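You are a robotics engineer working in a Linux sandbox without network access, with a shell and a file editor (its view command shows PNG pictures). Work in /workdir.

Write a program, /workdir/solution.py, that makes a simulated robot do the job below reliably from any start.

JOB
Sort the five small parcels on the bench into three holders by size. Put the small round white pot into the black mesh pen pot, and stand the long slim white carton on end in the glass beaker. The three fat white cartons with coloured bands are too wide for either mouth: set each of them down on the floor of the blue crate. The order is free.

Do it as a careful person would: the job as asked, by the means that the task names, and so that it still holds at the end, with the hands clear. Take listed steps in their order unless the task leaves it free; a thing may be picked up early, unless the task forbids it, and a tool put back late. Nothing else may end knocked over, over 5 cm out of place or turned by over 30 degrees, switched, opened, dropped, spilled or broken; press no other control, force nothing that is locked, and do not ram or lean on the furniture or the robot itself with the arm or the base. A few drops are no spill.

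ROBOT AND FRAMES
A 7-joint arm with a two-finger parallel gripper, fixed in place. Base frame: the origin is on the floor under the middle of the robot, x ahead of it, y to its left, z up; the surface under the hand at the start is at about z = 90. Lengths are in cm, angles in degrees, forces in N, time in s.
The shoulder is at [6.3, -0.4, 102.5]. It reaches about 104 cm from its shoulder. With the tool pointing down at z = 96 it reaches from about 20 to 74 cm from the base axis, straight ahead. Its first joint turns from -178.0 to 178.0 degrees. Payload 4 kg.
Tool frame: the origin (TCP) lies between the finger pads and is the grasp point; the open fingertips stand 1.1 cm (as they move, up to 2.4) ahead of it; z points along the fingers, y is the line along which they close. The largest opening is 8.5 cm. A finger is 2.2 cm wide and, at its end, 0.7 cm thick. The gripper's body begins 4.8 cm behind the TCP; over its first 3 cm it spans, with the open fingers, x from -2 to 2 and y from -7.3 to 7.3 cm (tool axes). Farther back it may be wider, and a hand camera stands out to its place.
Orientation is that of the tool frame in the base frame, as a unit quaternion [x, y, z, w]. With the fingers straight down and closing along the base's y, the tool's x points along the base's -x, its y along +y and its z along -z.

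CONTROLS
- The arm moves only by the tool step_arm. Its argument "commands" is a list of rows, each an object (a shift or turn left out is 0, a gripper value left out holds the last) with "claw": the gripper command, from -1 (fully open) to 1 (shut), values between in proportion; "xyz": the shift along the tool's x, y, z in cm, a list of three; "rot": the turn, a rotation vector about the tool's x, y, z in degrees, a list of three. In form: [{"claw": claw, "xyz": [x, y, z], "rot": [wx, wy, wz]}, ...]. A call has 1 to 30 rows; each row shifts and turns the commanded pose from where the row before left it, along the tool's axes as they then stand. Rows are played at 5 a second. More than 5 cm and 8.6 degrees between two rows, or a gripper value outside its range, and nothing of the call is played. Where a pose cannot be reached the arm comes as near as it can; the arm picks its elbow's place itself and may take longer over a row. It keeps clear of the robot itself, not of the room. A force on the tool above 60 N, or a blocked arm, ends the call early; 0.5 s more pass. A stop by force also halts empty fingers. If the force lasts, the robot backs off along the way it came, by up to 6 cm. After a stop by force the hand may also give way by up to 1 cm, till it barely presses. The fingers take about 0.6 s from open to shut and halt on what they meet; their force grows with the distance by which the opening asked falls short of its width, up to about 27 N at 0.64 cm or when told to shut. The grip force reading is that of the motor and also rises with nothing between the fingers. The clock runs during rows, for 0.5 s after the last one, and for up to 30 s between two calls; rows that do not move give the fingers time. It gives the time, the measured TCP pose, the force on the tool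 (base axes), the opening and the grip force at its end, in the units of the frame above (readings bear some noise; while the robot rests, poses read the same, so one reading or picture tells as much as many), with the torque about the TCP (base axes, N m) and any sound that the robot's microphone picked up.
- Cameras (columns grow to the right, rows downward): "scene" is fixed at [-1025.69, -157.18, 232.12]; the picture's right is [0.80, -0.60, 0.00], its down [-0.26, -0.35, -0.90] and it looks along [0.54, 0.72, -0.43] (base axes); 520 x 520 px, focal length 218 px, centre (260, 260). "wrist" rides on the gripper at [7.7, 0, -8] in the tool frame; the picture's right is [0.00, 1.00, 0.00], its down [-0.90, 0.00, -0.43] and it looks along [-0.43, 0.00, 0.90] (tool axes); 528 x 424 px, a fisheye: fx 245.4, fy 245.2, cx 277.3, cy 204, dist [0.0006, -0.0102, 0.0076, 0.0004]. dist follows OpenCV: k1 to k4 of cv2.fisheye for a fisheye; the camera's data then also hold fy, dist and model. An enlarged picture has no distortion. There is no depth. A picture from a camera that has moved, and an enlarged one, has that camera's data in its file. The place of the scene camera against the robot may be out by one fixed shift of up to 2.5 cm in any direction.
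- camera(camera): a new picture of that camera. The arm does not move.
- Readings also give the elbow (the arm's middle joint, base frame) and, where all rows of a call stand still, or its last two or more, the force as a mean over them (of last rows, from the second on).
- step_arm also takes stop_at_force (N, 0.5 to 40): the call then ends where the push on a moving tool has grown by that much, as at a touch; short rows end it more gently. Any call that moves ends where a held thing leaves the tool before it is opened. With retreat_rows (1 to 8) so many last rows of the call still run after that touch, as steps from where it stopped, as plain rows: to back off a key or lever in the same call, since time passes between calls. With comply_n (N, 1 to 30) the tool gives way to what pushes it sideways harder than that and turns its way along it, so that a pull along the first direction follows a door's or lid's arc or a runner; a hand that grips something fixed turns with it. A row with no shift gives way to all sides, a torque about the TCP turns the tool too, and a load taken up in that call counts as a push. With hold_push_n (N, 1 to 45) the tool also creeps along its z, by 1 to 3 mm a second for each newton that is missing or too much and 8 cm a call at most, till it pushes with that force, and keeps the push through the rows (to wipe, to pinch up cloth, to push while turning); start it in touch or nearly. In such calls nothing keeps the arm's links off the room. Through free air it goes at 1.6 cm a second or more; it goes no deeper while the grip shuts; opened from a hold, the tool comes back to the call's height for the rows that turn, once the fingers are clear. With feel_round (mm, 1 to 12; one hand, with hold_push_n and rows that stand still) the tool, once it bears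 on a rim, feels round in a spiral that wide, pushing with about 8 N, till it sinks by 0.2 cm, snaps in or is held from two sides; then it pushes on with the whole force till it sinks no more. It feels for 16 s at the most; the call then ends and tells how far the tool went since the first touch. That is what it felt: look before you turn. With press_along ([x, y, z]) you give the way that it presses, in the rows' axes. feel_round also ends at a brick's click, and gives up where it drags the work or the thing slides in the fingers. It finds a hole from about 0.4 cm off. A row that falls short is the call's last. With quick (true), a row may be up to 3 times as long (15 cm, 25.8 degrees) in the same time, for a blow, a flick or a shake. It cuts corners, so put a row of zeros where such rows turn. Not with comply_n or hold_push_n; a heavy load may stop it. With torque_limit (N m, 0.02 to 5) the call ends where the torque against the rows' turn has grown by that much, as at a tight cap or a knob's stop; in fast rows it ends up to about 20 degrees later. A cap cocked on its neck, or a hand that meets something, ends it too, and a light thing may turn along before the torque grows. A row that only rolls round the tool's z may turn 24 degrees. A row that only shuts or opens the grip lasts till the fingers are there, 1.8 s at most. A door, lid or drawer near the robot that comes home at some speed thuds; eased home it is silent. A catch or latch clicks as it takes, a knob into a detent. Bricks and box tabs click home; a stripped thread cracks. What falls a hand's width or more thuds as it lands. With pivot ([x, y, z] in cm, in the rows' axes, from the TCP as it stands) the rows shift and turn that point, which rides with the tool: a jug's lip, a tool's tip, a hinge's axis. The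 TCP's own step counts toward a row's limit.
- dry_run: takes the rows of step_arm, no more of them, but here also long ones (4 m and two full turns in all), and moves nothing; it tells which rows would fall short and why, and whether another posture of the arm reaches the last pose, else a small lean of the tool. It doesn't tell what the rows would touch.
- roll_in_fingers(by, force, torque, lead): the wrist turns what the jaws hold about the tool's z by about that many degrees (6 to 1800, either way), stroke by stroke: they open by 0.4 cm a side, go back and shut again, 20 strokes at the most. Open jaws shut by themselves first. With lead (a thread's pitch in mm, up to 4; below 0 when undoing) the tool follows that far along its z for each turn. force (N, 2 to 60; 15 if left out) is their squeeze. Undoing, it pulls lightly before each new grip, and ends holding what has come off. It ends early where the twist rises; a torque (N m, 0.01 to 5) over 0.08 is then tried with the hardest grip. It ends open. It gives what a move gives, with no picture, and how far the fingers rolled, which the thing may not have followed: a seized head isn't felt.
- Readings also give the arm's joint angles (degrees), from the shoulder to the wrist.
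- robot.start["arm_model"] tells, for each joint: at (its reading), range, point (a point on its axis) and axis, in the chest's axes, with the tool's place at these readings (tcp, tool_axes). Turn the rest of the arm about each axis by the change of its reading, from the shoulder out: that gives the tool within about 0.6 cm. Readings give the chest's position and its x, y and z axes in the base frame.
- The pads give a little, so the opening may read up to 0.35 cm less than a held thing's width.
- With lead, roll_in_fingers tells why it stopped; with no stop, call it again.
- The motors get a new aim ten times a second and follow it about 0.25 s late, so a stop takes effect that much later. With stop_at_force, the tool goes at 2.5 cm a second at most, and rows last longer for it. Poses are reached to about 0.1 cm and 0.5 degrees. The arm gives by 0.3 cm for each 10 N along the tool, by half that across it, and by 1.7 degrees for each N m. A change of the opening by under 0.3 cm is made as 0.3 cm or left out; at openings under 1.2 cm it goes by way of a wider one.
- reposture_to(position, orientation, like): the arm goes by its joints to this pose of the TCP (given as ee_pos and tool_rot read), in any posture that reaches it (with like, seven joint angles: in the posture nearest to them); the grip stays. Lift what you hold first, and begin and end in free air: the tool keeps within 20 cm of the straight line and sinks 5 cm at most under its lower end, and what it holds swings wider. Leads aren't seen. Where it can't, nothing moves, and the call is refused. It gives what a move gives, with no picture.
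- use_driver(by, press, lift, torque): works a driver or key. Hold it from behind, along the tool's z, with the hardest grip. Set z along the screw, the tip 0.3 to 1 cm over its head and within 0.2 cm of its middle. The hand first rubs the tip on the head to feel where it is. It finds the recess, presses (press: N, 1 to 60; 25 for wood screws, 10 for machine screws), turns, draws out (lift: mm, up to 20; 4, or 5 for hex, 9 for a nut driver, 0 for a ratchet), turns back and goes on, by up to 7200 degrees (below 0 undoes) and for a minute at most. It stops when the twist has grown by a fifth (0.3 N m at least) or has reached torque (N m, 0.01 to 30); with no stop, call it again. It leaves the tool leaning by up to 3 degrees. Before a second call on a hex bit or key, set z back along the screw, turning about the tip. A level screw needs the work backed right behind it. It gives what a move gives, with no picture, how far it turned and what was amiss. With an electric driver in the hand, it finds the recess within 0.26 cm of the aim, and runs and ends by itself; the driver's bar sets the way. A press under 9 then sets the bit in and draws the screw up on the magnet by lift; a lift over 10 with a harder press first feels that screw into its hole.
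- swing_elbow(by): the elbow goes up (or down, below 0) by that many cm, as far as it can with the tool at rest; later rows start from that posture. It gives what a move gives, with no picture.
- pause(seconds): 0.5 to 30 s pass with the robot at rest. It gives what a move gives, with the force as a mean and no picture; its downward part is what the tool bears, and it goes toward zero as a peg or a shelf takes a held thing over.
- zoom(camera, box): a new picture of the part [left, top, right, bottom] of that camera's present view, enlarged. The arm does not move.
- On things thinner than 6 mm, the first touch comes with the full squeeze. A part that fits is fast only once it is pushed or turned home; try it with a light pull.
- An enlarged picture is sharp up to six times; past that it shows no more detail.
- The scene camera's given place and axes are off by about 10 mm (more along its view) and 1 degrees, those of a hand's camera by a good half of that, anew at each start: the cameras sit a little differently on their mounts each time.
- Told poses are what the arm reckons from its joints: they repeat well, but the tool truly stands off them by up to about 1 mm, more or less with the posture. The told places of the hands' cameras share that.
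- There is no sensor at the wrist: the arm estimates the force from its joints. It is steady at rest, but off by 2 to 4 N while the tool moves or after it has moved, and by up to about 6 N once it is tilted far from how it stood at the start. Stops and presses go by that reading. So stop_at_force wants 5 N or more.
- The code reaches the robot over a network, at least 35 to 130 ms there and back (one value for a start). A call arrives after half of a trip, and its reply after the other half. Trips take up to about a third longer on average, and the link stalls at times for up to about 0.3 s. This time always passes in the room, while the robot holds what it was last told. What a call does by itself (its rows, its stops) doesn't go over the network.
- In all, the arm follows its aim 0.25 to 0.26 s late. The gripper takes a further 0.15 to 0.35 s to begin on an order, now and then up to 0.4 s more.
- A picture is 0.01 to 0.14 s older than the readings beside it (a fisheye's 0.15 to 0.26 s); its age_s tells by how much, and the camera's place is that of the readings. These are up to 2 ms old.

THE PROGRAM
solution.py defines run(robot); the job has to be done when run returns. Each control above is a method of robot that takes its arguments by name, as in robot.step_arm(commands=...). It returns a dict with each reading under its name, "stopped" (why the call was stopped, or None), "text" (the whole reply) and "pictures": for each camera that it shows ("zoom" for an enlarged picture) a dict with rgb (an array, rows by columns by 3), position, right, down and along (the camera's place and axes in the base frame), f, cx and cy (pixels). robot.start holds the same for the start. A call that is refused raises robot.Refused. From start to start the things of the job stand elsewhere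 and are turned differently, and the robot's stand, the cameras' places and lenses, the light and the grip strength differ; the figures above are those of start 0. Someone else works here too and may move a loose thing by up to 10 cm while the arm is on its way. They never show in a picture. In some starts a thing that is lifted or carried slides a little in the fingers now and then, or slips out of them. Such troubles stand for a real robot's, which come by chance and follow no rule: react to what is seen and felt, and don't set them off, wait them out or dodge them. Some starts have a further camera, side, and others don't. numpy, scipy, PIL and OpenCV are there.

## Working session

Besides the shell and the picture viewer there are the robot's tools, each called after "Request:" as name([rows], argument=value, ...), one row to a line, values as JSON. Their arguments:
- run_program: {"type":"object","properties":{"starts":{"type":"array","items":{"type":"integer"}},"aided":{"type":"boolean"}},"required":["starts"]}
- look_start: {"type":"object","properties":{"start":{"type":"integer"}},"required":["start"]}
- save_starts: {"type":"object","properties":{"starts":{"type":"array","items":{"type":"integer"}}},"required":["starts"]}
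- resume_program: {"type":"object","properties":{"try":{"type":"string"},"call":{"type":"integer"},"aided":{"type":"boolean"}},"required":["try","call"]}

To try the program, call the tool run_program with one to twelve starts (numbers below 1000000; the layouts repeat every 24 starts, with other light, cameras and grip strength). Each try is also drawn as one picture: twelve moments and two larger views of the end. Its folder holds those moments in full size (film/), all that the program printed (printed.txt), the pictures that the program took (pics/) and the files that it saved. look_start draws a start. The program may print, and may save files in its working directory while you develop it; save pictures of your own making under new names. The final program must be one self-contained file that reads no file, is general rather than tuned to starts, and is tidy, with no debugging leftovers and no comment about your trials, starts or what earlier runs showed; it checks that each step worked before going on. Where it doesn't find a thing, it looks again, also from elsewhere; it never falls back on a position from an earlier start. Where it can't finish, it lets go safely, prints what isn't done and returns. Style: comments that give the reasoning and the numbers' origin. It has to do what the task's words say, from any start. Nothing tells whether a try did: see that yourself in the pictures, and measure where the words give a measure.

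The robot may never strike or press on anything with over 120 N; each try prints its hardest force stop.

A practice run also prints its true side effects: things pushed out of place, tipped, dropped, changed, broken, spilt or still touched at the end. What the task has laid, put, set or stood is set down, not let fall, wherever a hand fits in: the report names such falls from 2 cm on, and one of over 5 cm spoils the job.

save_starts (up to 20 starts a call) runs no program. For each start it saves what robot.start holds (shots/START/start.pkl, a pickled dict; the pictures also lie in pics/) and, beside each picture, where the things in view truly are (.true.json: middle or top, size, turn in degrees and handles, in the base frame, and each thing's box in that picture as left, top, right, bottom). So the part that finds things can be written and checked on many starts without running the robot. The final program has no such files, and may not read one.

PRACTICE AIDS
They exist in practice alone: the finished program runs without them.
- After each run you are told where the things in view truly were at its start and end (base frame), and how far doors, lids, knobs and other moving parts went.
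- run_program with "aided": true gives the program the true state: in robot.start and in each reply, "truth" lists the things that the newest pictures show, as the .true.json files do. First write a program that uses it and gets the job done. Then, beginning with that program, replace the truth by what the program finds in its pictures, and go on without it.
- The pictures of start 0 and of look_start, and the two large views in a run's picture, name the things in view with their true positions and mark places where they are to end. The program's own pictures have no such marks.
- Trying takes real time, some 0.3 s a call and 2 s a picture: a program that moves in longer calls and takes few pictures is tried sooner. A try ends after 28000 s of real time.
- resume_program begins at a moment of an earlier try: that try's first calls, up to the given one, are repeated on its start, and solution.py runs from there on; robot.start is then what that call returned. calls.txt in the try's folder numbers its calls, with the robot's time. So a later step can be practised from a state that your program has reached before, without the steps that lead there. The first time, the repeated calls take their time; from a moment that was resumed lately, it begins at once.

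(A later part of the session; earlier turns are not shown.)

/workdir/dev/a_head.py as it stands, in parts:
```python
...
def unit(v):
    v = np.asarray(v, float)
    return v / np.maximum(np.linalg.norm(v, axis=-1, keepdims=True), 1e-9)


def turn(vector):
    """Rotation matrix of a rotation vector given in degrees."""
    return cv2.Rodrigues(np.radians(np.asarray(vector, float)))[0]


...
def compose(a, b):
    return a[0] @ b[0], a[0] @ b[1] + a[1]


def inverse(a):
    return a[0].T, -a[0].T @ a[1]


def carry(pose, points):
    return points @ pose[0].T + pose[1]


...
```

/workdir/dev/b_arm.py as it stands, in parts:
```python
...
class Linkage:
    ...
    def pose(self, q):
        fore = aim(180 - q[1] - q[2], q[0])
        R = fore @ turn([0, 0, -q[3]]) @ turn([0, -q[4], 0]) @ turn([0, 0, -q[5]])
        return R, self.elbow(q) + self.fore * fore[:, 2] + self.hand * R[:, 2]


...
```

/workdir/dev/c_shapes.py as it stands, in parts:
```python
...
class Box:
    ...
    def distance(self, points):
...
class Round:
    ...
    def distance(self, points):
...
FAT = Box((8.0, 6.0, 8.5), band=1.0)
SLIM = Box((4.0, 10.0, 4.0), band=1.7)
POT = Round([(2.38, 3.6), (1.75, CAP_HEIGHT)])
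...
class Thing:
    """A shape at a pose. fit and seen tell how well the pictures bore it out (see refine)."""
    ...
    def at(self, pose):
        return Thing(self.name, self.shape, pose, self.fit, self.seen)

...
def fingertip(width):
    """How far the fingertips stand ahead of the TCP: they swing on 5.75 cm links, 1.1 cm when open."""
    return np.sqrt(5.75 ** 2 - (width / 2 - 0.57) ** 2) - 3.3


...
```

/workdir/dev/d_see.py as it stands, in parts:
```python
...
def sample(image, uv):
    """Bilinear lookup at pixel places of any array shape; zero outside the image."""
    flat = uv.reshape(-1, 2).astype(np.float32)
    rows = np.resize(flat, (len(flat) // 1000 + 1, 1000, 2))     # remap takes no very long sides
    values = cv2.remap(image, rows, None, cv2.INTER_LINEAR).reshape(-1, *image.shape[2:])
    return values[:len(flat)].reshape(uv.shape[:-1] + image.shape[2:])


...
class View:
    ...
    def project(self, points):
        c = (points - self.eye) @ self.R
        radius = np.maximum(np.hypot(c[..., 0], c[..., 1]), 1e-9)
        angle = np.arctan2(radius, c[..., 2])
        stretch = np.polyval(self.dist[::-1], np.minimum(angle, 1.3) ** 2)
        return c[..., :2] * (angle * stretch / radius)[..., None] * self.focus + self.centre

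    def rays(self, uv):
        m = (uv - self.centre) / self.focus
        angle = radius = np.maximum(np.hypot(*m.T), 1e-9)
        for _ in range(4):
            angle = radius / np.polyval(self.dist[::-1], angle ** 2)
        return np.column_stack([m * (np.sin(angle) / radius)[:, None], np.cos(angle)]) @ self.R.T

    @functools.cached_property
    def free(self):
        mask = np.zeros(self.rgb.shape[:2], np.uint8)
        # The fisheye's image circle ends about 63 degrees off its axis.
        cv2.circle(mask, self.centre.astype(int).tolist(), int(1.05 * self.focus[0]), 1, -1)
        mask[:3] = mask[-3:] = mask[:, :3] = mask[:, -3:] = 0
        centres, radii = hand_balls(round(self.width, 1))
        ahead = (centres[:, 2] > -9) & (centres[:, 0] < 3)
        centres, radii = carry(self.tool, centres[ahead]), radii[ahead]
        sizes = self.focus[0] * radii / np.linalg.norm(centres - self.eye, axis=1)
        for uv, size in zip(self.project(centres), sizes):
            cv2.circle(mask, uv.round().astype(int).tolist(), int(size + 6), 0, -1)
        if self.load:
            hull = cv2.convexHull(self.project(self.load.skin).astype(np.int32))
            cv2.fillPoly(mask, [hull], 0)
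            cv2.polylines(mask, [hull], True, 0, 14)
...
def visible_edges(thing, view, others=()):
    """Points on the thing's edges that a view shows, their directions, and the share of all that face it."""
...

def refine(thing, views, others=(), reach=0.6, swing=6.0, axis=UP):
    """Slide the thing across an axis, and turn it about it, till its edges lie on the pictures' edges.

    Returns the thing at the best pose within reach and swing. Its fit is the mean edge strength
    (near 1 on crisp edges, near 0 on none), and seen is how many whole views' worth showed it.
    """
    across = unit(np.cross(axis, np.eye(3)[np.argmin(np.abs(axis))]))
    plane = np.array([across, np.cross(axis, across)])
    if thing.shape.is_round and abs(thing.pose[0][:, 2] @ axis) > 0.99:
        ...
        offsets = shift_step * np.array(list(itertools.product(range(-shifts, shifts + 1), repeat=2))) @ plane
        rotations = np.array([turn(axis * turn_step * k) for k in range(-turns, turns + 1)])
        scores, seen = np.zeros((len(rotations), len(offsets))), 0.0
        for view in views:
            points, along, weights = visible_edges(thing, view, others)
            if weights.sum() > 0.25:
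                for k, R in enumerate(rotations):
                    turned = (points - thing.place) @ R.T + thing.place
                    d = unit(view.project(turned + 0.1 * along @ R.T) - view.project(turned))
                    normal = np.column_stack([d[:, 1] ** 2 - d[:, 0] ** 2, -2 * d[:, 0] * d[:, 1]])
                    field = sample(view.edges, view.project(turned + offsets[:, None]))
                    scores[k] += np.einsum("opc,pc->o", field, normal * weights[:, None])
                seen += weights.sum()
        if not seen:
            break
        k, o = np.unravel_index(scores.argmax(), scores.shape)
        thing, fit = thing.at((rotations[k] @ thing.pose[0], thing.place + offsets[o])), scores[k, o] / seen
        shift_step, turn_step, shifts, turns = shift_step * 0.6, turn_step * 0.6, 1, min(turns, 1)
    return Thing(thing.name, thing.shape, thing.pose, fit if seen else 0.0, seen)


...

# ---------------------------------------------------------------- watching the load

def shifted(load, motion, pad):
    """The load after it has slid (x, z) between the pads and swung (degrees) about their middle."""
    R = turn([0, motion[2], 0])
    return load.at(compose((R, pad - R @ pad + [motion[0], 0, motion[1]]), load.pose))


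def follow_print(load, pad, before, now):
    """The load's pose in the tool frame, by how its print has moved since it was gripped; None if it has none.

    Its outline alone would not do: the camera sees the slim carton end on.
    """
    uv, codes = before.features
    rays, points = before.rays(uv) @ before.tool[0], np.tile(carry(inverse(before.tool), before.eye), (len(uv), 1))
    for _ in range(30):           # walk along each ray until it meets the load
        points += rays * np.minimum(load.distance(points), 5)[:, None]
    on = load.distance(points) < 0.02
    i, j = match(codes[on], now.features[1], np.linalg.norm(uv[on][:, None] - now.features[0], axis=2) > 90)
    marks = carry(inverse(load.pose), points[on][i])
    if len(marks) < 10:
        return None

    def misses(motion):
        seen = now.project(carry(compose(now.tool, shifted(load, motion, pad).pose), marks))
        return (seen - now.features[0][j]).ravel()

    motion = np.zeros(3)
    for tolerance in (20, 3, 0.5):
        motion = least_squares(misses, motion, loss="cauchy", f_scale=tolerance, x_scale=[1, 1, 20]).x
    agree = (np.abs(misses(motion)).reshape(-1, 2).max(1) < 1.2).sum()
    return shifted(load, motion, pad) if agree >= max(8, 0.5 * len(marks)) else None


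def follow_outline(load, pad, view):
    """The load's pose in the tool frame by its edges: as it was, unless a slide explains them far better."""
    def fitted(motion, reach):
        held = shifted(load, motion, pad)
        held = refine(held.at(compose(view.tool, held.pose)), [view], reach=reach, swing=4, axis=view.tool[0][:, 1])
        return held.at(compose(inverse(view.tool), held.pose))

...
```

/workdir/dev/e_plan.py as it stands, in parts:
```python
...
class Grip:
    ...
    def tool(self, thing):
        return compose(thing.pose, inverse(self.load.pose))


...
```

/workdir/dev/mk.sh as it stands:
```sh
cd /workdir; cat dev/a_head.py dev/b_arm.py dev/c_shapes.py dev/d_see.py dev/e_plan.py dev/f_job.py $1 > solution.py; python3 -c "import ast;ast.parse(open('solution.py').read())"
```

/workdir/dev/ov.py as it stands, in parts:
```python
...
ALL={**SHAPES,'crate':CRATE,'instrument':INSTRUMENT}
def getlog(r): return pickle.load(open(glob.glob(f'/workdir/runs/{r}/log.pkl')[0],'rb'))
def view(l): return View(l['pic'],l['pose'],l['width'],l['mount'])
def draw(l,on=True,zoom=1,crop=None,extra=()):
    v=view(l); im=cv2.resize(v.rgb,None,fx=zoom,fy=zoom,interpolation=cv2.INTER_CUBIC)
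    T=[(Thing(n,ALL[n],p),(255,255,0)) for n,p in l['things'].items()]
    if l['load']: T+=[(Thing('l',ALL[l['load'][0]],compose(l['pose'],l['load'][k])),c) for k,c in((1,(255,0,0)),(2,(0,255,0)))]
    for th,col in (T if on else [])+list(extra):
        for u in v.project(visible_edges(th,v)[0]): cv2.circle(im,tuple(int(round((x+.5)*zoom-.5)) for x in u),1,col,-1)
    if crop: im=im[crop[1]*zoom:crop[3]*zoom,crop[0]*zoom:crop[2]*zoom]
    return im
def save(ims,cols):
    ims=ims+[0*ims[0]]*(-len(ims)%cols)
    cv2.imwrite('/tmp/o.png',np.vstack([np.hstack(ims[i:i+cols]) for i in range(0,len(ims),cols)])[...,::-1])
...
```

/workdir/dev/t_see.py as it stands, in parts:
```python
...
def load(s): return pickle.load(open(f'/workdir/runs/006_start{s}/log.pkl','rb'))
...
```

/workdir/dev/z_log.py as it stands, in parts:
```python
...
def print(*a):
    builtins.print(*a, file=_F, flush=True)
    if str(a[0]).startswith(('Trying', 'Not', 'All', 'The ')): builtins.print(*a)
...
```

Request:
run_program(starts=[0,1,2,3], aided=true)

```text
start 0: the program ran to its end; ended at 332 s after 216 calls; force stops 0; side effects: beaker was pushed out of place; picture: runs/012_start0/film.png
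truly, at the start (base frame, cm): weighing pot middle [65.0, -3.0, 92.6], turned -158.0 degrees; pen pot middle [86.1, 10.0, 94.9], turned 65.0 degrees; tube cap box middle [64.6, -26.4, 92.0], turned 175.0 degrees; lab stand middle [-1007.2, 0.6, 115.0], turned -41.0 degrees; sealing ring box middle [43.3, 6.7, 94.2], turned -128.0 degrees; incoming sample crate top [38.0, 47.0, 90.5], turned 0.0 degrees; lens tissue box middle [31.5, 20.2, 94.2], turned -127.0 degrees; syringe filter box middle [26.0, -10.1, 94.2], turned 150.0 degrees; incoming sample crate middle [38.0, 47.0, 93.5], turned -90.0 degrees; spare detector middle [76.9, 40.0, 105.0], turned -90.0 degrees
truly, at the end (base frame, cm): weighing pot middle [87.3, 9.8, 93.0], turned -143.0 degrees; pen pot middle [86.1, 9.9, 94.9], turned 65.0 degrees; tube cap box middle [80.5, -15.4, 95.4], turned -8.0 degrees; beaker middle [81.6, -15.6, 95.5], turned 100.0 degrees; lab stand middle [-1007.2, 0.6, 115.0], turned -41.0 degrees; sealing ring box middle [43.8, 46.6, 94.7], turned -91.0 degrees; incoming sample crate top [38.0, 47.0, 90.5], turned 0.0 degrees; lens tissue box middle [32.3, 36.7, 94.7], turned -91.0 degrees; syringe filter box middle [32.3, 47.0, 94.7], turned -90.0 degrees
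Trying again: the third fat carton is not where it was.
All five parcels are sorted.

start 1: the program ran to its end; ended at 299 s after 199 calls; force stops 0; side effects: none; picture: runs/012_start1/film.png
truly, at the start (base frame, cm): weighing pot middle [78.4, -16.1, 92.6], turned 179.0 degrees; pen pot middle [77.7, 15.3, 94.9], turned -132.0 degrees; tube cap box middle [39.3, 0.9, 92.0], turned -87.0 degrees; beaker middle [50.0, -14.8, 95.5], turned -58.0 degrees; sealing ring box middle [50.9, 13.9, 94.2], turned 62.0 degrees; incoming sample crate top [43.5, 40.0, 90.5], turned 0.0 degrees; lens tissue box middle [36.6, 12.5, 94.2], turned -93.0 degrees; syringe filter box middle [38.0, -16.4, 94.2], turned 31.0 degrees
truly, at the end (base frame, cm): weighing pot middle [78.2, 15.5, 93.0], turned -162.0 degrees; pen pot middle [77.9, 15.3, 94.9], turned -132.0 degrees; tube cap box middle [50.3, -14.3, 95.4], turned -11.0 degrees; beaker middle [50.0, -14.8, 95.5], turned -58.0 degrees; sealing ring box middle [37.3, 48.7, 94.7], turned 90.0 degrees; incoming sample crate top [43.5, 40.0, 90.5], turned 0.0 degrees; lens tissue box middle [36.6, 29.1, 94.7], turned 180.0 degrees; syringe filter box middle [49.7, 29.0, 94.7], turned 0.0 degrees
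Trying again: the third fat carton slipped out.
Trying again: the first fat carton slipped out.
Trying again: the second fat carton met something on its way down.
All five parcels are sorted.

start 2: the program ran to its end; ended at 266 s after 177 calls; force stops 0; side effects: none; picture: runs/012_start2/film.png
truly, at the start (base frame, cm): weighing pot middle [52.0, -5.7, 92.6], turned -171.0 degrees; pen pot middle [67.3, 23.2, 94.9], turned -101.0 degrees; tube cap box middle [36.6, -14.9, 92.0], turned -38.0 degrees; beaker middle [71.7, 8.5, 95.5], turned 20.0 degrees; sealing ring box middle [39.8, 33.1, 94.2], turned -138.0 degrees; incoming sample crate top [43.0, 59.8, 90.5], turned 0.0 degrees; lens tissue box middle [47.8, 21.2, 94.2], turned -158.0 degrees; syringe filter box middle [39.0, 8.5, 94.2], turned 6.0 degrees
truly, at the end (base frame, cm): weighing pot middle [67.7, 23.6, 93.0], turned -141.0 degrees; pen pot middle [67.3, 23.4, 94.9], turned -101.0 degrees; tube cap box middle [71.1, 8.6, 95.4], turned -79.0 degrees; beaker middle [71.7, 8.5, 95.5], turned 20.0 degrees; sealing ring box middle [37.7, 49.2, 94.7], turned -90.0 degrees; incoming sample crate top [43.0, 59.8, 90.5], turned 0.0 degrees; lens tissue box middle [36.6, 60.4, 94.7], turned -90.0 degrees; syringe filter box middle [48.5, 49.1, 94.7], turned 90.0 degrees
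Trying again: the first fat carton slipped out.
All five parcels are sorted.

start 3: the program ran to its end; ended at 283 s after 181 calls; force stops 0; side effects: none; picture: runs/012_start3/film.png
truly, at the start (base frame, cm): weighing pot middle [49.1, 9.3, 92.6], turned -84.0 degrees; pen pot middle [61.6, 26.9, 94.9], turned 27.0 degrees; tube cap box middle [34.8, -15.6, 92.0], turned -65.0 degrees; beaker middle [63.2, 7.8, 95.5], turned 30.0 degrees; sealing ring box middle [44.3, 20.9, 94.2], turned -65.0 degrees; incoming sample crate top [40.4, 45.0, 90.5], turned 0.0 degrees; lens tissue box middle [33.5, 16.0, 94.2], turned 72.0 degrees; syringe filter box middle [46.9, -1.0, 94.2], turned 25.0 degrees; incoming sample crate middle [40.4, 45.0, 93.5], turned -90.0 degrees
truly, at the end (base frame, cm): weighing pot middle [61.1, 27.4, 93.0], turned 0.0 degrees; pen pot middle [61.6, 26.9, 94.9], turned 27.0 degrees; tube cap box middle [63.2, 7.2, 95.4], turned -168.0 degrees; beaker middle [63.2, 7.8, 95.5], turned 30.0 degrees; sealing ring box middle [46.5, 34.0, 94.7], turned -180.0 degrees; incoming sample crate top [40.4, 45.0, 90.5], turned 0.0 degrees; lens tissue box middle [34.5, 34.3, 94.7], turned 91.0 degrees; syringe filter box middle [34.4, 45.1, 94.7], turned 90.0 degrees
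Trying again: the third fat carton is not where it was.
All five parcels are sorted.
```

```bash
cd /workdir && sed -n '/CHOOSE.*slim/,$p' runs/012_start0/trace.txt | cut -c1-160 | head -50; echo ======; grep -E "STOP|TRUTH|Trying|CHOOSE|load|no print|short [1-9]|short 0.[5-9]" runs/012_start1/trace.txt | cut -c1-160
```

```text
CHOOSE 0.2s ('slim carton', [45.0, 0.0, 0.5, 1.6, 4.0, 5.0], 7.0, 6.4, 'holder')
  open_to 6.40 -> 6.44 f 0.0
  look 33 t=209 at [ 65.11 -21.49 104.48] j [ 9. 46. 22. 55. 30. 81. 86.] w 6.44
   slim carton: [ 64.72 -26.46  92.  ] fit 0.83 seen 1.0 err [ 0.12 -0.06  0.  ] up [0. 0. 1.]
  lower to [ 65.14 -21.47  97.5 ] short 0.02 off [-0.05  0.    0.02] F [2.2, 0.7, 0.8]
  look 34 t=214 at [ 65.09 -21.47  97.55] j [10. 49. 22. 62. 30. 74. 80.] w 6.44
   slim carton: [ 64.69 -26.79  92.  ] fit 0.79 seen 1.0 err [ 0.09 -0.39  0.  ] up [0. 0. 1.]
  lower to [ 65.11 -21.8   97.5 ] short -0.10 off [ 0.06  0.02 -0.1 ] F [2.6, 0.5, -0.6]
  lower to [ 65.11 -21.8   93.1 ] short -0.00 off [-0.04 -0.08 -0.  ] F [2.4, 1.2, 0.3]
  open_to 3.45 -> 3.92 f 15.4
  look 35 t=220 at [ 65.08 -21.85  93.15] j [10. 52. 23. 65. 29. 69. 78.] w 3.92
   no print
  look 36 t=224 at [ 64.99 -21.8  105.56] j [ 9. 46. 22. 54. 30. 82. 88.] w 3.96
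   load fit 0.78 seen 0.73 shift [-1.03  0.    0.89] turn [ 0.   -3.57  0.  ] err [-0.14 -2.34  3.04] tilt [40]
  plan_put [ 86.45 -16.42 102.79] fall 1.0 cost 3.0 0.0s
   no print
  look 37 t=232 at [ 79.4  -16.38 113.71] j [ -2.  30.  22.  69. -27.  36.  22.] w 3.92
   load fit 0.57 seen 0.74 shift [-1.25  0.    1.16] turn [ 0.   -5.65 -0.  ] err [-3.    0.46 -3.03] tilt [135]
  plan_put [ 86.17 -16.37 102.78] fall 0.7 cost 2.4 0.0s
   no print
  look 38 t=235 at [ 86.12 -16.34 114.27] j [ -2.  39.  22.  54. -27.  39.  16.] w 3.92
   load fit 0.84 seen 0.76 shift [-0.93  0.    1.12] turn [ 0.   -3.39 -0.  ] err [-2.73  0.43 -2.93] tilt [138]
  plan_put [ 86.25 -16.38 102.77] fall 0.9 cost 2.8 0.0s
      TRUTH beaker [87.6, -16.5, 95.5] 99.0 -> [81.8, -15.6, 95.5] 101.0 [90.0, 101.0]
  lower to [ 86.25 -16.38 102.77] short -0.15 off [-0.08  0.   -0.15] F [2.8, 3.2, -0.5]
      TRUTH tube cap box [90.6, -17.2, 99.1] 80.0 -> [89.3, -9.3, 92.0] -139.0 [90.0, 94.0]
  open_to 4.35 -> 4.37 f 0.1
  look 39 t=247 at [ 86.18 -16.31 106.  ] j [ -6.  51.  20.  36. -19.  60.   7.] w 4.37
   beaker: [ 81.52 -15.83  95.5 ] fit 0.46 seen 0.8 err [-0.28 -0.23  0.  ] up [0. 0. 1.]
  in cup ('slim carton',) {'pot'} 0.2577062403094178 0.9744714663789915 [-6.58 -5.3   3.5 ] 0.9879493615525191
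  open_to 8.50 -> 8.51 f 0.0
  look 40 t=252 at [ 84.38  -5.69 112.08] j [  1.  45.  19.  36. -17.  65.   6.] w 8.51
  look 41 t=255 at [ 85.1  -16.15 111.97] j [ -8.  51.  19.  24. -18.  71.   5.] w 8.51
  look 42 t=258 at [ 80.29 -25.44 112.04] j [-13.  45.  20.  36. -18.  66.   6.] w 8.51
   beaker: [ 81.82 -15.46  95.5 ] fit 0.60 seen 2.5 err [0.02 0.14 0.  ] up [0. 0. 1.]
   slim carton: [89.36 -9.3  92.  ] fit 0.71 seen 2.9 err [0.06 0.   0.  ] up [-1.  0.  0.]
CHOOSE 0.2s ('slim carton', [45.0, 0.0, 0.5, 1.6, 4.0, 5.0], 7.2, 6.4, 'holder')
  open_to 6.40 -> 6.44 f 0.1
  look 43 t=269 at [ 86.04  -5.65 104.5 ] j [ 14.  56.  19.  34.  22.  66. 120.] w 6.44
   beaker: [ 81.82 -15.29  95.5 ] fit 0.57 seen 1.0 err [0.02 0.31 0.  ] up [0. 0. 1.]
   slim carton: [89.64 -9.64 92.  ] fit 0.44 seen 1.0 err [ 0.34 -0.34  0.  ] up [-1.  0.  0.]
  lower to [86.39 -5.83 97.5 ] short -0.01 off [ 0.02  0.01 -0.01] F [2.3, 1.8, 0.4]
  look 44 t=274 at [86.41 -5.81 97.54] j [ 15.  59.  20.  40.  23.  58. 113.] w 6.44
   beaker: [ 81.83 -15.33  95.5 ] fit 0.54 seen 0.6 err [0.03 0.27 0.  ] up [0. 0. 1.]
   slim carton: [89.64 -9.56 92.  ] fit 0.70 seen 1.0 err [ 0.34 -0.26  0.  ] up [-1.  0.  0.]
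  lower to [86.37 -5.77 97.5 ] short 0.07 off [-0.04  0.02  0.07] F [2.3, 2.1, -0.4]
  lower to [86.37 -5.77 93.1 ] short -0.13 off [-0.04 -0.03 -0.13] F [2.5, 1.9, 0.9]
  open_to 3.45 -> 3.96 f 15.1
  look 45 t=281 at [86.33 -5.82 92.98] j [ 16.  61.  20.  46.  25.  52. 110.] w 3.96
  look 46 t=285 at [ 86.34  -5.79 105.69] j [ 13.  58.  17.  28.  23.  70. 121.] w 3.96
======
CHOOSE 0.1s ('third fat carton', [0.0, 0.0, 0.0, 3.6, 6.0, 4.2], 0.7, 8.4, 'holder')
   load fit 0.82 seen 7.16 shift [ 0.25  0.   -0.19] turn [ 0.    1.28 -0.  ] err [0.1  0.07 0.21] tilt [0, 0, 0]
      STOP step_arm stopped in row 13: the held thing left the tool; the commanded pose is now the measured one [37.34, 50.69, 109.11] [1.2, 1.0, -1.6] 5.47
Trying again: the third fat carton slipped out.
CHOOSE 0.1s ('first fat carton', [0.0, 0.0, 0.0, 3.6, 6.0, 4.2], 0.8, 8.4, 'holder')
      TRUTH syringe filter box [38.0, -16.4, 94.2] 31.0 -> [38.1, -16.5, 94.3] 31.0 [90.0, 98.5]
   load fit 0.88 seen 4.60 shift [-0.04  0.    2.53] turn [ 0.   -0.04  0.  ] err [-0.01 -0.11  0.03] tilt [0, 0, 0]
   load fit 0.88 seen 4.60 shift [-0.3   0.    3.01] turn [ 0.  -1.9  0. ] err [-0.32  0.   -0.17] tilt [0, 0, 0]
      STOP step_arm stopped in row 23: the held thing left the tool; the commanded pose is now the measured one [49.35, 28.99, 101.09] [1.0, 2.4, 1.5] 5.36
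Trying again: the first fat carton slipped out.
CHOOSE 0.0s ('second fat carton', [0.0, 0.0, 0.0, 3.6, 6.0, 4.2], 0.8, 8.4, 'holder')
   load fit 0.62 seen 1.87 shift [-0.13  0.    0.08] turn [-0.  -0.7 -0. ] err [ 0.01 -0.19 -0.1 ] tilt [0, 0, 0]
   load fit 0.62 seen 1.87 shift [-0.14  0.    0.07] turn [-0.   -0.63 -0.  ] err [ 0.02 -0.21 -0.01] tilt [0, 1, 0]
   load fit 0.62 seen 1.87 shift [ 0.79  0.   -0.4 ] turn [ 0.    3.26 -0.  ] err [0.71 0.01 0.44] tilt [0, 1, 0]
   load fit 0.62 seen 1.87 shift [ 0.81  0.   -0.44] turn [ 0.    3.28 -0.  ] err [0.78 0.   0.36] tilt [0, 3, 0]
      STOP step_arm stopped in row 24: the force on the tool changed by as much as was asked; the commanded pose now lies on the row's line, as far along as the
  lower to [36.48 29.06 96.92] short 0.84 off [-0.01  0.02  0.84] F [0.2, 0.5, 0.2]
Trying again: the second fat carton met something on its way down.
   load fit 0.62 seen 1.87 shift [ 0.99  0.   -0.12] turn [ 0.    6.68 -0.  ] err [0.81 0.06 0.49] tilt [0, 0, 0]
   load fit 0.62 seen 1.87 shift [ 0.92  0.   -0.07] turn [ 0.    6.45 -0.  ] err [ 0.82 -0.01  0.42] tilt [0, 4, 0]
CHOOSE 1.2s ('pot', [20.0, 0.0, 0.3, 0.9737778423417642, 3.5, 2.6], 6.6, 5.9, 'holder')
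      TRUTH weighing pot [78.4, -16.1, 92.6] 179.0 -> [78.3, -16.2, 92.7] 180.0 [90.0, 95.3]
   load fit 0.66 seen 0.69 shift [-0.19  0.    0.07] turn [-0.   -3.57  0.  ] err [-0.09  0.01 -0.12] tilt [0]
   load fit 0.61 seen 0.66 shift [-0.15 -0.   -0.09] turn [ 0.   -5.28 -0.  ] err [-0.14  0.01  0.05] tilt [4]
   load fit 0.69 seen 0.69 shift [ 0.02 -0.   -0.16] turn [ 0.   -2.31 -0.  ] err [0.01 0.02 0.09] tilt [5]
      TRUTH weighing pot [78.0, 15.2, 95.7] -155.0 -> [78.2, 15.5, 93.0] -162.0 [90.4, 95.7]
      TRUTH pen pot [77.7, 15.3, 94.9] -132.0 -> [77.9, 15.3, 94.9] -132.0 [90.0, 99.8]
CHOOSE 0.1s ('slim carton', [50.0, 0.0, 0.5, 1.6, 4.0, 5.0], 7.8, 6.4, 'holder')
   load fit 0.76 seen 0.72 shift [-0.03  0.    0.02] turn [0.   0.11 0.  ] err [-0.04 -0.03  0.04] tilt [0]
   no print
   load fit 0.83 seen 0.71 shift [-0.16 -0.   -0.07] turn [ 0.   -1.63 -0.  ] err [ 0.05 -0.25 -0.13] tilt [90]
   no print
   load fit 0.87 seen 0.71 shift [-0.18  0.   -0.07] turn [ 0.  -1.8 -0. ] err [-0.03 -0.29 -0.18] tilt [92]
      TRUTH tube cap box [50.1, -14.5, 97.6] -10.0 -> [50.3, -14.3, 95.4] -11.0 [90.4, 100.4]
CHOOSE 0.0s None
CHOOSE 0.0s None
```

```bash
cd /workdir && export OMP_NUM_THREADS=1 OPENBLAS_NUM_THREADS=1 && sed -n '/look 46/,$p' runs/012_start0/trace.txt | grep -E "load|print|look" | head -9| cut -c1-130; grep -A3 -B1 -E "open_to 3.45" runs/012_start1/trace.txt | grep look | cut -c1-30; for s in 2 3; do echo S$s; grep -E "load|no print|CHOOSE" runs/012_start$s/trace.txt | cut -c1-130; done; python3 - <<'E'
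exec(open('dev/ov.py').read().split("if __name__")[0])
a=getlog('012_start0'); b=getlog('012_start1')
k=[i for i,l in enumerate(b) if l['load'] and l['load'][0]=='slim carton']
c=(170,100,380,340)
save([draw(a[i],False,2,c) for i in(35,36,37,38)]+[draw(b[i],False,2,c) for i in [k[0]-1]+k],4)
E
```

```text
  look 46 t=285 at [ 86.34  -5.79 105.69] j [ 13.  58.  17.  28.  23.  70. 121.] w 3.96
   load fit 0.71 seen 2.90 shift [0.12 0.   0.18] turn [0.   2.42 0.  ] err [ 0.24 -0.29 -0.35] tilt [90]
  look 47 t=294 at [ 87.72 -15.13 112.54] j [ -5.  48.  21.  35. -21.  57.   8.] w 3.92
   load fit 0.71 seen 2.90 shift [0.18 0.   0.32] turn [-0.    2.51  0.  ] err [ 0.33 -0.05 -0.12] tilt [90]
  look 48 t=296 at [ 80.28 -15.5  112.66] j [ -3.  34.  19.  60. -20.  46.  14.] w 3.92
   load fit 0.71 seen 2.90 shift [0.35 0.   0.46] turn [0.   5.51 0.  ] err [ 0.51 -0.06 -0.1 ] tilt [90]
  look 49 t=307 at [ 77.97 -14.99 106.47] j [ -7.  44.  15.  44. -13.  68.   6.] w 4.37
  look 50 t=314 at [ 33.01  -0.03 127.08] j [ 10. -18.   5.  83.   3.  93.  -4.] w 8.51
  look 51 t=318 at [ 28.95  25.99 127.89] j [ 26. -12. -15.  80.  -6.  84.   6.] w 8.51
  look 41 t=246 at [44.    0.9
  look 42 t=249 at [44.05  0.9
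S2
CHOOSE 0.1s ('second fat carton', [0.0, 0.0, 0.0, 3.6, 6.0, 4.2], 0.6, 8.4, 'holder')
   load fit 0.70 seen 4.72 shift [-0.05  0.   -0.01] turn [-0.   -0.27 -0.  ] err [0.1  0.12 0.08] tilt [0, 0, 0]
   no print
   load fit 0.76 seen 0.77 shift [-0.15 -0.    0.23] turn [0.   1.38 0.  ] err [ 0.03  0.1  -0.12] tilt [0, 0, 0]
CHOOSE 0.2s ('first fat carton', [12.0, 0.0, 0.4, 3.4336706473457927, 6.0, 4.2], 1.1, 8.4, 'holder')
   load fit 0.70 seen 0.94 shift [0.01 0.   0.02] turn [0.   0.04 0.  ] err [0.12 0.09 0.08] tilt [0, 0, 0]
   no print
   load fit 0.97 seen 0.83 shift [-0.04  0.    0.26] turn [-0.    0.04 -0.  ] err [-0.01  0.19 -0.11] tilt [0, 0, 0]
CHOOSE 0.1s ('third fat carton', [12.0, 0.0, 0.4, 3.4336706473457927, 6.0, 4.2], 1.2, 8.4, 'holder')
   load fit 0.53 seen 0.57 shift [ 0.21  0.   -0.09] turn [0.   0.92 0.  ] err [ 0.27 -0.03  0.23] tilt [0, 0, 0]
   no print
   load fit 0.77 seen 0.79 shift [0.12 0.   0.24] turn [0.  0.2 0. ] err [-0.04  0.19 -0.12] tilt [0, 0, 1]
CHOOSE 2.0s ('pot', [20.0, 0.0, 0.3, 0.9737778423417642, 3.5, 2.6], 6.9, 5.9, 'holder')
   load fit 0.58 seen 0.70 shift [-0.03  0.    0.19] turn [ 0.   -0.63  0.  ] err [ 0.03 -0.01 -0.14] tilt [0]
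   load fit 0.62 seen 0.72 shift [0.13 0.   0.09] turn [ 0.   -0.85 -0.  ] err [0.12 0.15 0.03] tilt [1]
   load fit 0.64 seen 0.71 shift [0.18 0.   0.05] turn [-0.   -0.68  0.  ] err [0.16 0.09 0.04] tilt [1]
CHOOSE 0.4s ('slim carton', [45.0, 0.0, 0.5, 1.6, 4.0, 5.0], 6.7, 6.4, 'holder')
   load fit 0.65 seen 5.34 shift [0.25 0.   0.3 ] turn [-0.   3.9 -0. ] err [0.19 0.2  0.01] tilt [3]
   no print
   load fit 0.74 seen 0.50 shift [0.39 0.   0.57] turn [0.   7.65 0.  ] err [0.38 0.07 0.14] tilt [90]
   no print
   load fit 0.80 seen 0.50 shift [0.32 0.   0.43] turn [ 0.    5.91 -0.  ] err [0.23 0.   0.17] tilt [86]
CHOOSE 0.0s None
CHOOSE 0.0s None
S3
CHOOSE 0.1s ('third fat carton', [0.0, 0.0, 0.0, 3.6, 6.0, 4.2], 0.7, 8.4, 'holder')
CHOOSE 0.1s ('third fat carton', [0.0, 0.0, 0.0, 3.6, 6.0, 4.2], 0.7, 8.4, 'holder')
   load fit 0.90 seen 1.00 shift [ 0.16  0.   -0.07] turn [-0.    0.57  0.  ] err [0.25 0.07 0.13] tilt [0, 0, 0]
   load fit 0.90 seen 1.00 shift [-0.08  0.   -0.02] turn [-0.    0.34  0.  ] err [0.02 0.05 0.11] tilt [0, 0, 0]
CHOOSE 0.1s ('first fat carton', [0.0, 0.0, 0.0, 3.6, 6.0, 4.2], 0.7, 8.4, 'holder')
   load fit 0.90 seen 5.97 shift [-0.2   0.    0.13] turn [ 0.   -0.82  0.  ] err [-0.15 -0.36 -0.14] tilt [0, 0, 0]
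   load fit 0.90 seen 5.97 shift [-0.    0.   -0.03] turn [-0.    0.18  0.  ] err [-0.01 -0.12  0.04] tilt [0, 1, 0]
CHOOSE 0.0s ('second fat carton', [0.0, 0.0, 0.0, 3.6, 6.0, 4.2], 0.9, 8.4, 'holder')
   load fit 0.79 seen 1.00 shift [ 0.24  0.   -0.12] turn [ 0.    1.04 -0.  ] err [0.01 0.12 0.11] tilt [0, 0, 0]
   load fit 0.79 seen 1.00 shift [0.02 0.   0.1 ] turn [-0.   -1.17 -0.  ] err [-0.06 -0.05 -0.04] tilt [1, 0, 0]
   load fit 0.79 seen 1.00 shift [ 0.06  0.   -0.01] turn [-0.   -0.09 -0.  ] err [ 0.04 -0.1  -0.01] tilt [1, 0, 0]
   no print
   load fit 0.95 seen 0.81 shift [0.18 0.   0.05] turn [-0.   -0.09 -0.  ] err [ 0.1  -0.03 -0.06] tilt [0, 0, 0]
CHOOSE 2.9s ('pot', [0.0, 0.0, 0.0, 1.3499999999999999, 3.5, 2.6], 5.3, 5.9, 'holder')
   load fit 0.78 seen 0.67 shift [ 0.15  0.   -0.22] turn [ 0.   -2.26 -0.  ] err [0.19 0.05 0.2 ] tilt [0]
   load fit 0.82 seen 0.68 shift [-0.01  0.   -0.09] turn [ 0.   -1.32  0.  ] err [ 0.01 -0.05  0.04] tilt [3]
   load fit 0.70 seen 0.69 shift [-0.1   0.    0.16] turn [ 0.   -0.41 -0.  ] err [ 0.08 -0.09 -0.2 ] tilt [2]
CHOOSE 0.5s ('slim carton', [45.0, 0.0, 0.5, 1.6, 4.0, 5.0], 6.9, 6.4, 'holder')
   load fit 0.83 seen 0.61 shift [-0.06  0.   -0.11] turn [ 0.   -1.72 -0.  ] err [ 0.18 -0.05  0.05] tilt [0]
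   no print
   load fit 1.03 seen 0.67 shift [-0.15 -0.   -0.18] turn [ 0.   -3.17 -0.  ] err [-0.09  0.19  0.08] tilt [91]
   no print
   load fit 1.09 seen 0.67 shift [-0.21  0.   -0.14] turn [ 0.  -3.6 -0. ] err [-0.13  0.14 -0.  ] tilt [93]
CHOOSE 0.0s None
CHOOSE 0.0s None
```

View /tmp/o.png

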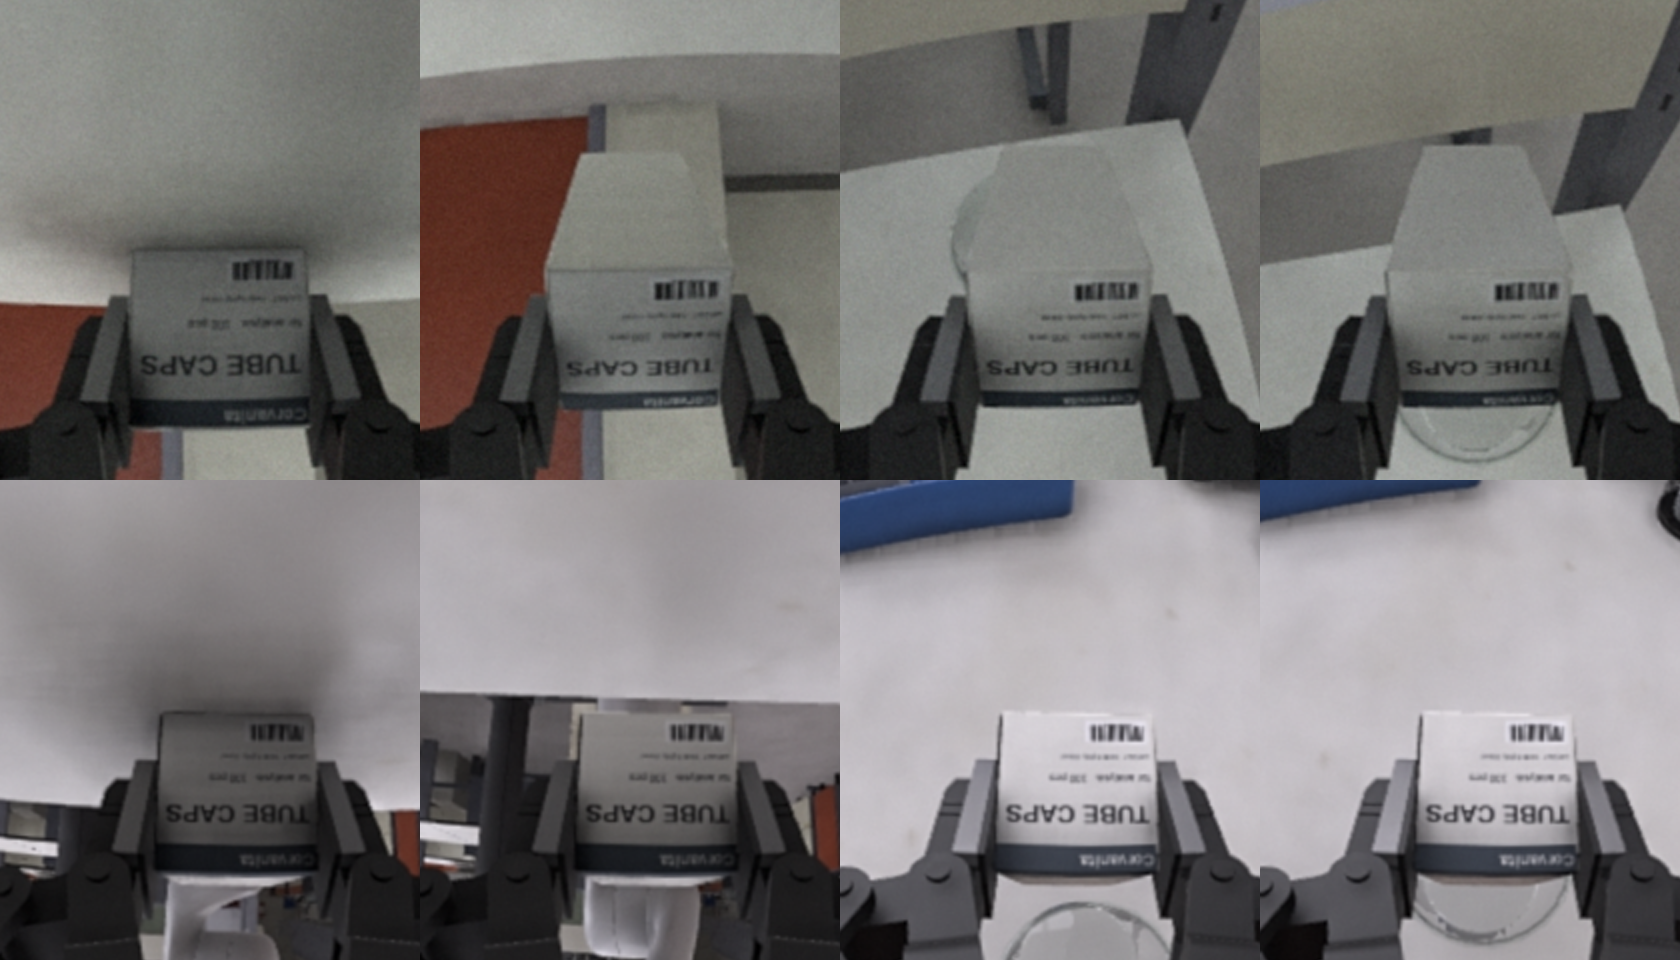

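```bash
cd /workdir && export OMP_NUM_THREADS=1 OPENBLAS_NUM_THREADS=1 && python3 - <<'E'
p='dev/d_see.py'; s=open(p).read()
a=s.index('# ---------------------------------------------------------------- watching the load')
s=s[:a]+'''# ---------------------------------------------------------------- watching the load

class Hold:
    """How a load sits in the fingers, between which it can slide (x, z) and swing (about y).

    The load is followed by its edges and by its print as it looked when it was gripped. Edges
    alone would not do, since the camera sees the slim carton end on.
    """

    def __init__(self, load, view):
        self.first = self.load = load
        self.pad = np.array([0, 0, fingertip(view.width) - 0.7])      # the middle of the pads' touch
        self.motion, self.known = np.zeros(3), True
        face = np.zeros(view.free.shape, np.uint8)
        cv2.fillPoly(face, [cv2.convexHull(view.project(carry(view.tool, load.skin)).astype(np.int32))], 1)
        face = cv2.erode(face * (view.free > 0), np.ones((9, 9), np.uint8)) * (load.shape is not POT)
        # Pixels all over the print, chosen where it has ink; each ray is walked until it meets the load.
        uv = np.argwhere((face > 0) & (ndimage.maximum_filter(np.abs(view.relief[0]), 5) > 0.12))[:, ::-1]
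        uv = uv[np.linspace(0, len(uv) - 1, min(len(uv), 700)).astype(int)].astype(float)
        rays = view.rays(uv) @ view.tool[0]
        points = np.tile(carry(inverse(view.tool), view.eye), (len(uv), 1))
        for _ in range(30):
            points += rays * load.distance(points)[:, None].clip(0, 5)
        on = load.distance(points) < 0.02
        self.marks = carry(inverse(load.pose), points[on])
        self.shades = [sample(relief, uv[on]) for relief in view.relief] if on.sum() > 200 else None

    def moved(self, motion):
        R = turn([0, motion[2], 0])
        return self.first.at(compose((R, self.pad - R @ self.pad + [motion[0], 0, motion[1]]), self.first.pose))

    def scores(self, view, motion, slides, blurred):
        """Edge fit and likeness of the print (each up to about 1) for slides from a motion."""
        held = self.moved(motion)
        held = held.at(compose(view.tool, held.pose))
        offsets = slides @ view.tool[0].T[[0, 2]]
        points, along, weights = visible_edges(held, view)
        fit = edge_support(view, points, along, weights, offsets) / max(weights.sum(), 0.5)
        if not self.shades:
            return fit, fit
        step = 3 if blurred else 1
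        uv = view.project(carry(held.pose, self.marks[::step]) + offsets[:, None])
        free = sample(view.free, uv)
        a, b = self.shades[blurred][::step] * free, sample(view.relief[blurred], uv) * free
        return fit, (a * b).sum(1) / np.sqrt((a * a).sum(1) * (b * b).sum(1) + 1e-3) * np.minimum(1, 2 * free.mean(1))

    def search(self, view, centre, counts, steps, blurred=False):
        """For each swing on a grid round a motion, the best slide: (score, likeness, motion), best first."""
        slides = steps[0] * np.array(list(itertools.product(range(-counts[0], counts[0] + 1), repeat=2)))
        found = []
        for swing in steps[1] * np.arange(-counts[1], counts[1] + 1):
            motions = centre + np.column_stack([slides, np.full(len(slides), swing)])
            fit, likeness = self.scores(view, centre + [0, 0, swing], slides, blurred)
            # Of motions that look alike, the one nearest to the last counts most.
            scores = fit + 3 * likeness - np.abs(motions - self.motion) @ [0.25, 0.25, 0.01] * (0.3 if self.shades else 1.5)
            found.append((scores.max(), likeness[scores.argmax()], motions[scores.argmax()]))
        return sorted(found, key=lambda entry: -entry[0])

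    def settle(self, view, motion):
        for steps in ((0.12, 3), (0.06, 1.5), (0.03, 0.75)):
            best = self.search(view, motion, (2, 2), steps)[0]
            motion = best[2]
        return best

    def update(self, view):
        """Bring the load's pose up to date; known tells whether the picture bore any pose out."""
        best = self.settle(view, self.motion)
        if best[1] < (0.85 if self.shades else 0.5):
            rough = self.search(view, np.array([0, 1.0, 0]), (14, 10), (0.2, 6), blurred=True)
            rivals = [self.settle(view, motion) for _, _, motion in rough[:5]]
            best = max([best] + [r for r in rivals if self.moved(r[2]).distance(self.pad) < 1.0], key=lambda r: r[0])
        self.known = best[1] > (0.55 if self.shades else 0.33)
        if self.known:
            self.motion, self.load = best[2], self.moved(best[2])
        self.last = best

    @property
    def loose(self):
        """Whether the pads have lost over half of their hold on the load."""
        return self.load.distance(self.pad) > 0.5 * self.first.distance(self.pad) + 0.2
'''
s=s.replace('''def refine(thing, views''','''def edge_support(view, points, along, weights, offsets):
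    """For each offset of some edge points, how strongly the picture has edges there that run the same way."""
    if not len(points):
        return np.zeros(len(offsets))
    d = unit(view.project(points + 0.1 * along) - view.project(points))
    normal = np.column_stack([d[:, 1] ** 2 - d[:, 0] ** 2, -2 * d[:, 0] * d[:, 1]])
    return np.einsum("opc,pc->o", sample(view.edges, view.project(points + offsets[:, None])), normal * weights[:, None])


def refine(thing, views''')
s=s.replace('''                    d = unit(view.project(turned + 0.1 * along @ R.T) - view.project(turned))
                    normal = np.column_stack([d[:, 1] ** 2 - d[:, 0] ** 2, -2 * d[:, 0] * d[:, 1]])
                    field = sample(view.edges, view.project(turned + offsets[:, None]))
                    scores[k] += np.einsum("opc,pc->o", field, normal * weights[:, None])
''','''                    scores[k] += edge_support(view, turned, along @ R.T, weights, offsets)
''')
s=s.replace('''    @functools.cached_property
    def features(self):''','''    @functools.cached_property
    def relief(self):
        """The picture's fine pattern, free of its lighting: sharp, and blurred for a wide search."""
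        grey = np.log(self.rgb.mean(2, dtype=np.float32) + 8)
        return [cv2.GaussianBlur(grey, (0, 0), a) - cv2.GaussianBlur(grey, (0, 0), b) for a, b in ((0.8, 3), (2.2, 6))]

    @functools.cached_property
    def features(self):''')
s=s.replace('''    flat = uv.reshape(-1, 2).astype(np.float32)
''','''    flat = uv.reshape(-1, 2).astype(np.float32)
''')
open(p,'w').write(s)
E
cat > dev/t_hold.py <<'E'
exec(open('/workdir/dev/ov.py').read().split("if __name__")[0])
import time
TN = {'lens tissue box': FAT, 'sealing ring box': FAT, 'syringe filter box': FAT, 'tube cap box': SLIM, 'weighing pot': POT}
for r in sys.argv[1:]:
    log=getlog(r); h=None; print(r)
    for i,l in enumerate(log):
        if not l['load']: h=None; continue
        sh=ALL[l['load'][0]]
        if h is None or h.first.name!=l['load'][0]:
            h=Hold(Thing(l['load'][0],sh,l['load'][2]),view(log[i-1])); print(' ',l['load'][0],len(h.marks),bool(h.shades))
        t0=time.time(); h.update(view(l)); c=h.load.at(compose(l['pose'],h.load.pose))
        tr=min((v for k,v in l['truth'].items() if TN.get(k) is sh),key=lambda v:np.linalg.norm(c.place-v['centre']))
        print('    ',i,'like %.2f'%h.last[1],h.motion,'err',c.place-tr['centre'],'tilt %.0f'%np.degrees(np.arccos(c.pose[0][2,2].clip(-1,1))),tr['tilt'],'' if h.known else 'UNKNOWN','LOOSE' if h.loose else '','%.1fs'%(time.time()-t0))
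E
python3 dev/t_hold.py 012_start0 012_start1 > /tmp/a.txt & python3 dev/t_hold.py 012_start2 012_start3 > /tmp/b.txt; wait; cat /tmp/a.txt /tmp/b.txt
```

```text
012_start0
  third fat carton 700 True
     11 like 0.89 [ 0.   -0.06 -0.75] err [ 0.1  -0.01 -0.  ] tilt 1 0   0.0s
     12 like 0.39 [ 0.   -0.06 -0.75] err [0.04 0.11 0.01] tilt 1 0 UNKNOWN  0.6s
  second fat carton 700 True
     17 like 0.98 [0. 0. 0.] err [0.   0.   0.03] tilt 0 0   0.0s
     18 like 0.90 [-0.5   0.66 -2.25] err [ 0.01 -0.54 -0.2 ] tilt 2 0   0.5s
  first fat carton 700 True
     23 like 0.98 [-0.09  0.03 -0.75] err [-0.02 -0.04  0.02] tilt 1 0   0.0s
     24 like 0.94 [-0.21  0.09  0.  ] err [ 0.05 -0.13 -0.08] tilt 0 1   0.0s
  pot 0 False
     29 like 0.73 [ 0.06 -0.18  0.  ] err [0.05 0.01 0.1 ] tilt 0 0   0.0s
     30 like 0.64 [ 0.3  -0.36 -1.5 ] err [0.06 0.05 0.34] tilt 1 0   0.0s
     31 like 0.89 [ 0.36 -0.45 -4.5 ] err [-0.02 -0.04  0.47] tilt 3 2   0.0s
  slim carton 700 True
     36 like 0.85 [ 0.24  0.45 39.75] err [ 0.03 -0.24 -0.03] tilt 40 40   0.5s
     37 like 0.68 [-0.41  1.35 34.5 ] err [-0.17 -0.02 -1.72] tilt 128 135  LOOSE 0.5s
     38 like 0.66 [-0.53  1.44 33.75] err [-0.18 -0.03 -1.96] tilt 130 138  LOOSE 0.5s
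  slim carton 700 True
     46 like 0.77 [-0.08 -0.11 -7.5 ] err [ 0.18 -0.23  0.5 ] tilt 90 90   0.5s
     47 like 0.86 [0.04 0.19 1.5 ] err [ 0.24 -0.03 -0.12] tilt 90 90   0.0s
     48 like 0.88 [-0.02  0.19  0.75] err [ 0.11  0.01 -0.14] tilt 90 90   0.0s
012_start1
  third fat carton 700 True
     10 like 0.84 [ 0.   -0.03  0.  ] err [-0.02 -0.15  0.05] tilt 0 0   0.5s
  first fat carton 700 True
     17 like 0.94 [-0.03  2.52  0.  ] err [ 0.   -0.1   0.04] tilt 0 0  LOOSE 0.5s
     18 like 0.87 [-0.21  2.99 -1.5 ] err [-0.27  0.   -0.15] tilt 2 0  LOOSE 0.5s
  second fat carton 700 True
     25 like 0.96 [-0.12  0.06 -0.75] err [ 0.01 -0.19 -0.08] tilt 1 0   0.0s
     26 like 0.93 [-0.09  0.06  0.  ] err [ 0.02 -0.16  0.01] tilt 1 1   0.0s
     27 like 0.78 [ 0.74 -0.41  3.75] err [0.75 0.01 0.45] tilt 4 1   0.5s
     28 like 0.80 [ 0.76 -0.45  3.75] err [0.82 0.   0.37] tilt 1 3   0.5s
     29 like 0.80 [ 0.8  -0.08  6.75] err [0.78 0.06 0.46] tilt 4 0   0.5s
     30 like 0.82 [ 0.77 -0.05  6.75] err [ 0.83 -0.01  0.42] tilt 0 4   0.5s
  pot 0 False
     35 like 0.78 [ 0.12 -0.06 -8.25] err [-0.17  0.03  0.15] tilt 8 0   0.0s
     36 like 0.68 [ 0.03 -0.03 -9.75] err [-0.34 -0.03  0.09] tilt 6 4   0.0s
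     37 like 0.81 [  0.36  -0.24 -11.25] err [-0.17 -0.01  0.33] tilt 6 5   0.0s
  slim carton 695 True
     42 like 0.97 [-0.03  0.09  3.  ] err [-0.08 -0.03 -0.22] tilt 3 0   0.0s
     43 like 0.56 [ 0.12 -0.22  3.  ] err [0.1  0.02 0.18] tilt 93 90   0.4s
     44 like 0.56 [ 0.12 -0.25  3.  ] err [ 0.01 -0.05  0.18] tilt 95 92   0.5s
012_start2
  second fat carton 700 True
     10 like 0.98 [ 0.   -0.03  0.  ] err [0.14 0.15 0.1 ] tilt 0 0   0.0s
     11 like 0.56 [ 1.08 -0.57  5.25] err [0.04 1.44 0.69] tilt 5 0   0.5s
  first fat carton 700 True
     16 like 0.99 [0.   0.03 0.  ] err [0.11 0.09 0.06] tilt 0 0   0.0s
     17 like 0.06 [0.   0.03 0.  ] err [-0.01  0.18  0.12] tilt 0 0 UNKNOWN  0.5s
  third fat carton 700 True
     24 like 0.94 [ 0.09 -0.06  0.  ] err [ 0.16 -0.04  0.17] tilt 0 0   0.0s
     25 like 0.29 [ 0.09 -0.06  0.  ] err [-0.04  0.09  0.17] tilt 1 1 UNKNOWN  0.5s
  pot 0 False
     30 like 0.59 [ 0.12  0.   -0.75] err [ 0.08 -0.01  0.09] tilt 1 0   0.0s
     31 like 0.62 [ 0.12  0.15 -0.75] err [ 0.1   0.14 -0.03] tilt 0 1   0.0s
     32 like 0.65 [ 0.18  0.09 -0.75] err [ 0.14  0.09 -0.  ] tilt 0 1   0.0s
  slim carton 700 True
     37 like 0.94 [0.06 0.24 9.  ] err [ 0.16  0.17 -0.43] tilt 9 3   0.0s
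     38 like 0.70 [-0.2   0.49  4.5 ] err [ 0.19  0.03 -0.19] tilt 90 90   0.5s
     39 like 0.67 [-0.14  0.49  6.  ] err [ 0.3   0.02 -0.2 ] tilt 88 86   0.5s
012_start3
  third fat carton 700 True
     11 like 0.93 [0.   0.03 0.  ] err [ 0.1  -0.01  0.04] tilt 0 0   0.0s
     12 like 0.97 [-0.12  0.    0.  ] err [0.02 0.01 0.09] tilt 0 0   0.0s
  first fat carton 700 True
     17 like 0.95 [-0.18  0.15 -0.75] err [-0.15 -0.35 -0.16] tilt 1 0   0.0s
     18 like 0.94 [-0.18  0.06 -0.75] err [-0.01 -0.31 -0.05] tilt 0 1   0.0s
  second fat carton 700 True
     23 like 0.88 [0.   0.03 0.  ] err [ 0.11 -0.1  -0.04] tilt 0 0   0.0s
     24 like 0.88 [-0.18  0.27 -2.25] err [-0.32 -0.05 -0.21] tilt 3 1   0.0s
     25 like 0.96 [0.06 0.   0.  ] err [ 0.04 -0.11 -0.02] tilt 1 1   0.0s
     26 like 0.88 [ 0.12  0.06 -0.75] err [ 0.03 -0.03 -0.07] tilt 1 0   0.0s
  pot 0 False
     31 like 0.77 [ 0.21 -0.18 -2.25] err [0.17 0.04 0.16] tilt 2 0   0.0s
     32 like 0.82 [ 0.06 -0.12 -1.5 ] err [ 0.01 -0.03  0.07] tilt 1 3   0.0s
     33 like 0.69 [-0.03  0.09 -0.75] err [ 0.08 -0.05 -0.13] tilt 1 2   0.0s
  slim carton 700 True
     38 like 0.87 [ 0.09 -0.18 -3.75] err [0.33 0.02 0.25] tilt 3 0   0.0s
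     39 like 0.60 [ 0.18 -0.12 -3.75] err [-0.09  0.17  0.27] tilt 88 91   0.5s
     40 like 0.60 [ 0.09 -0.03 -3.75] err [-0.12  0.11  0.15] tilt 89 93   0.5s
```

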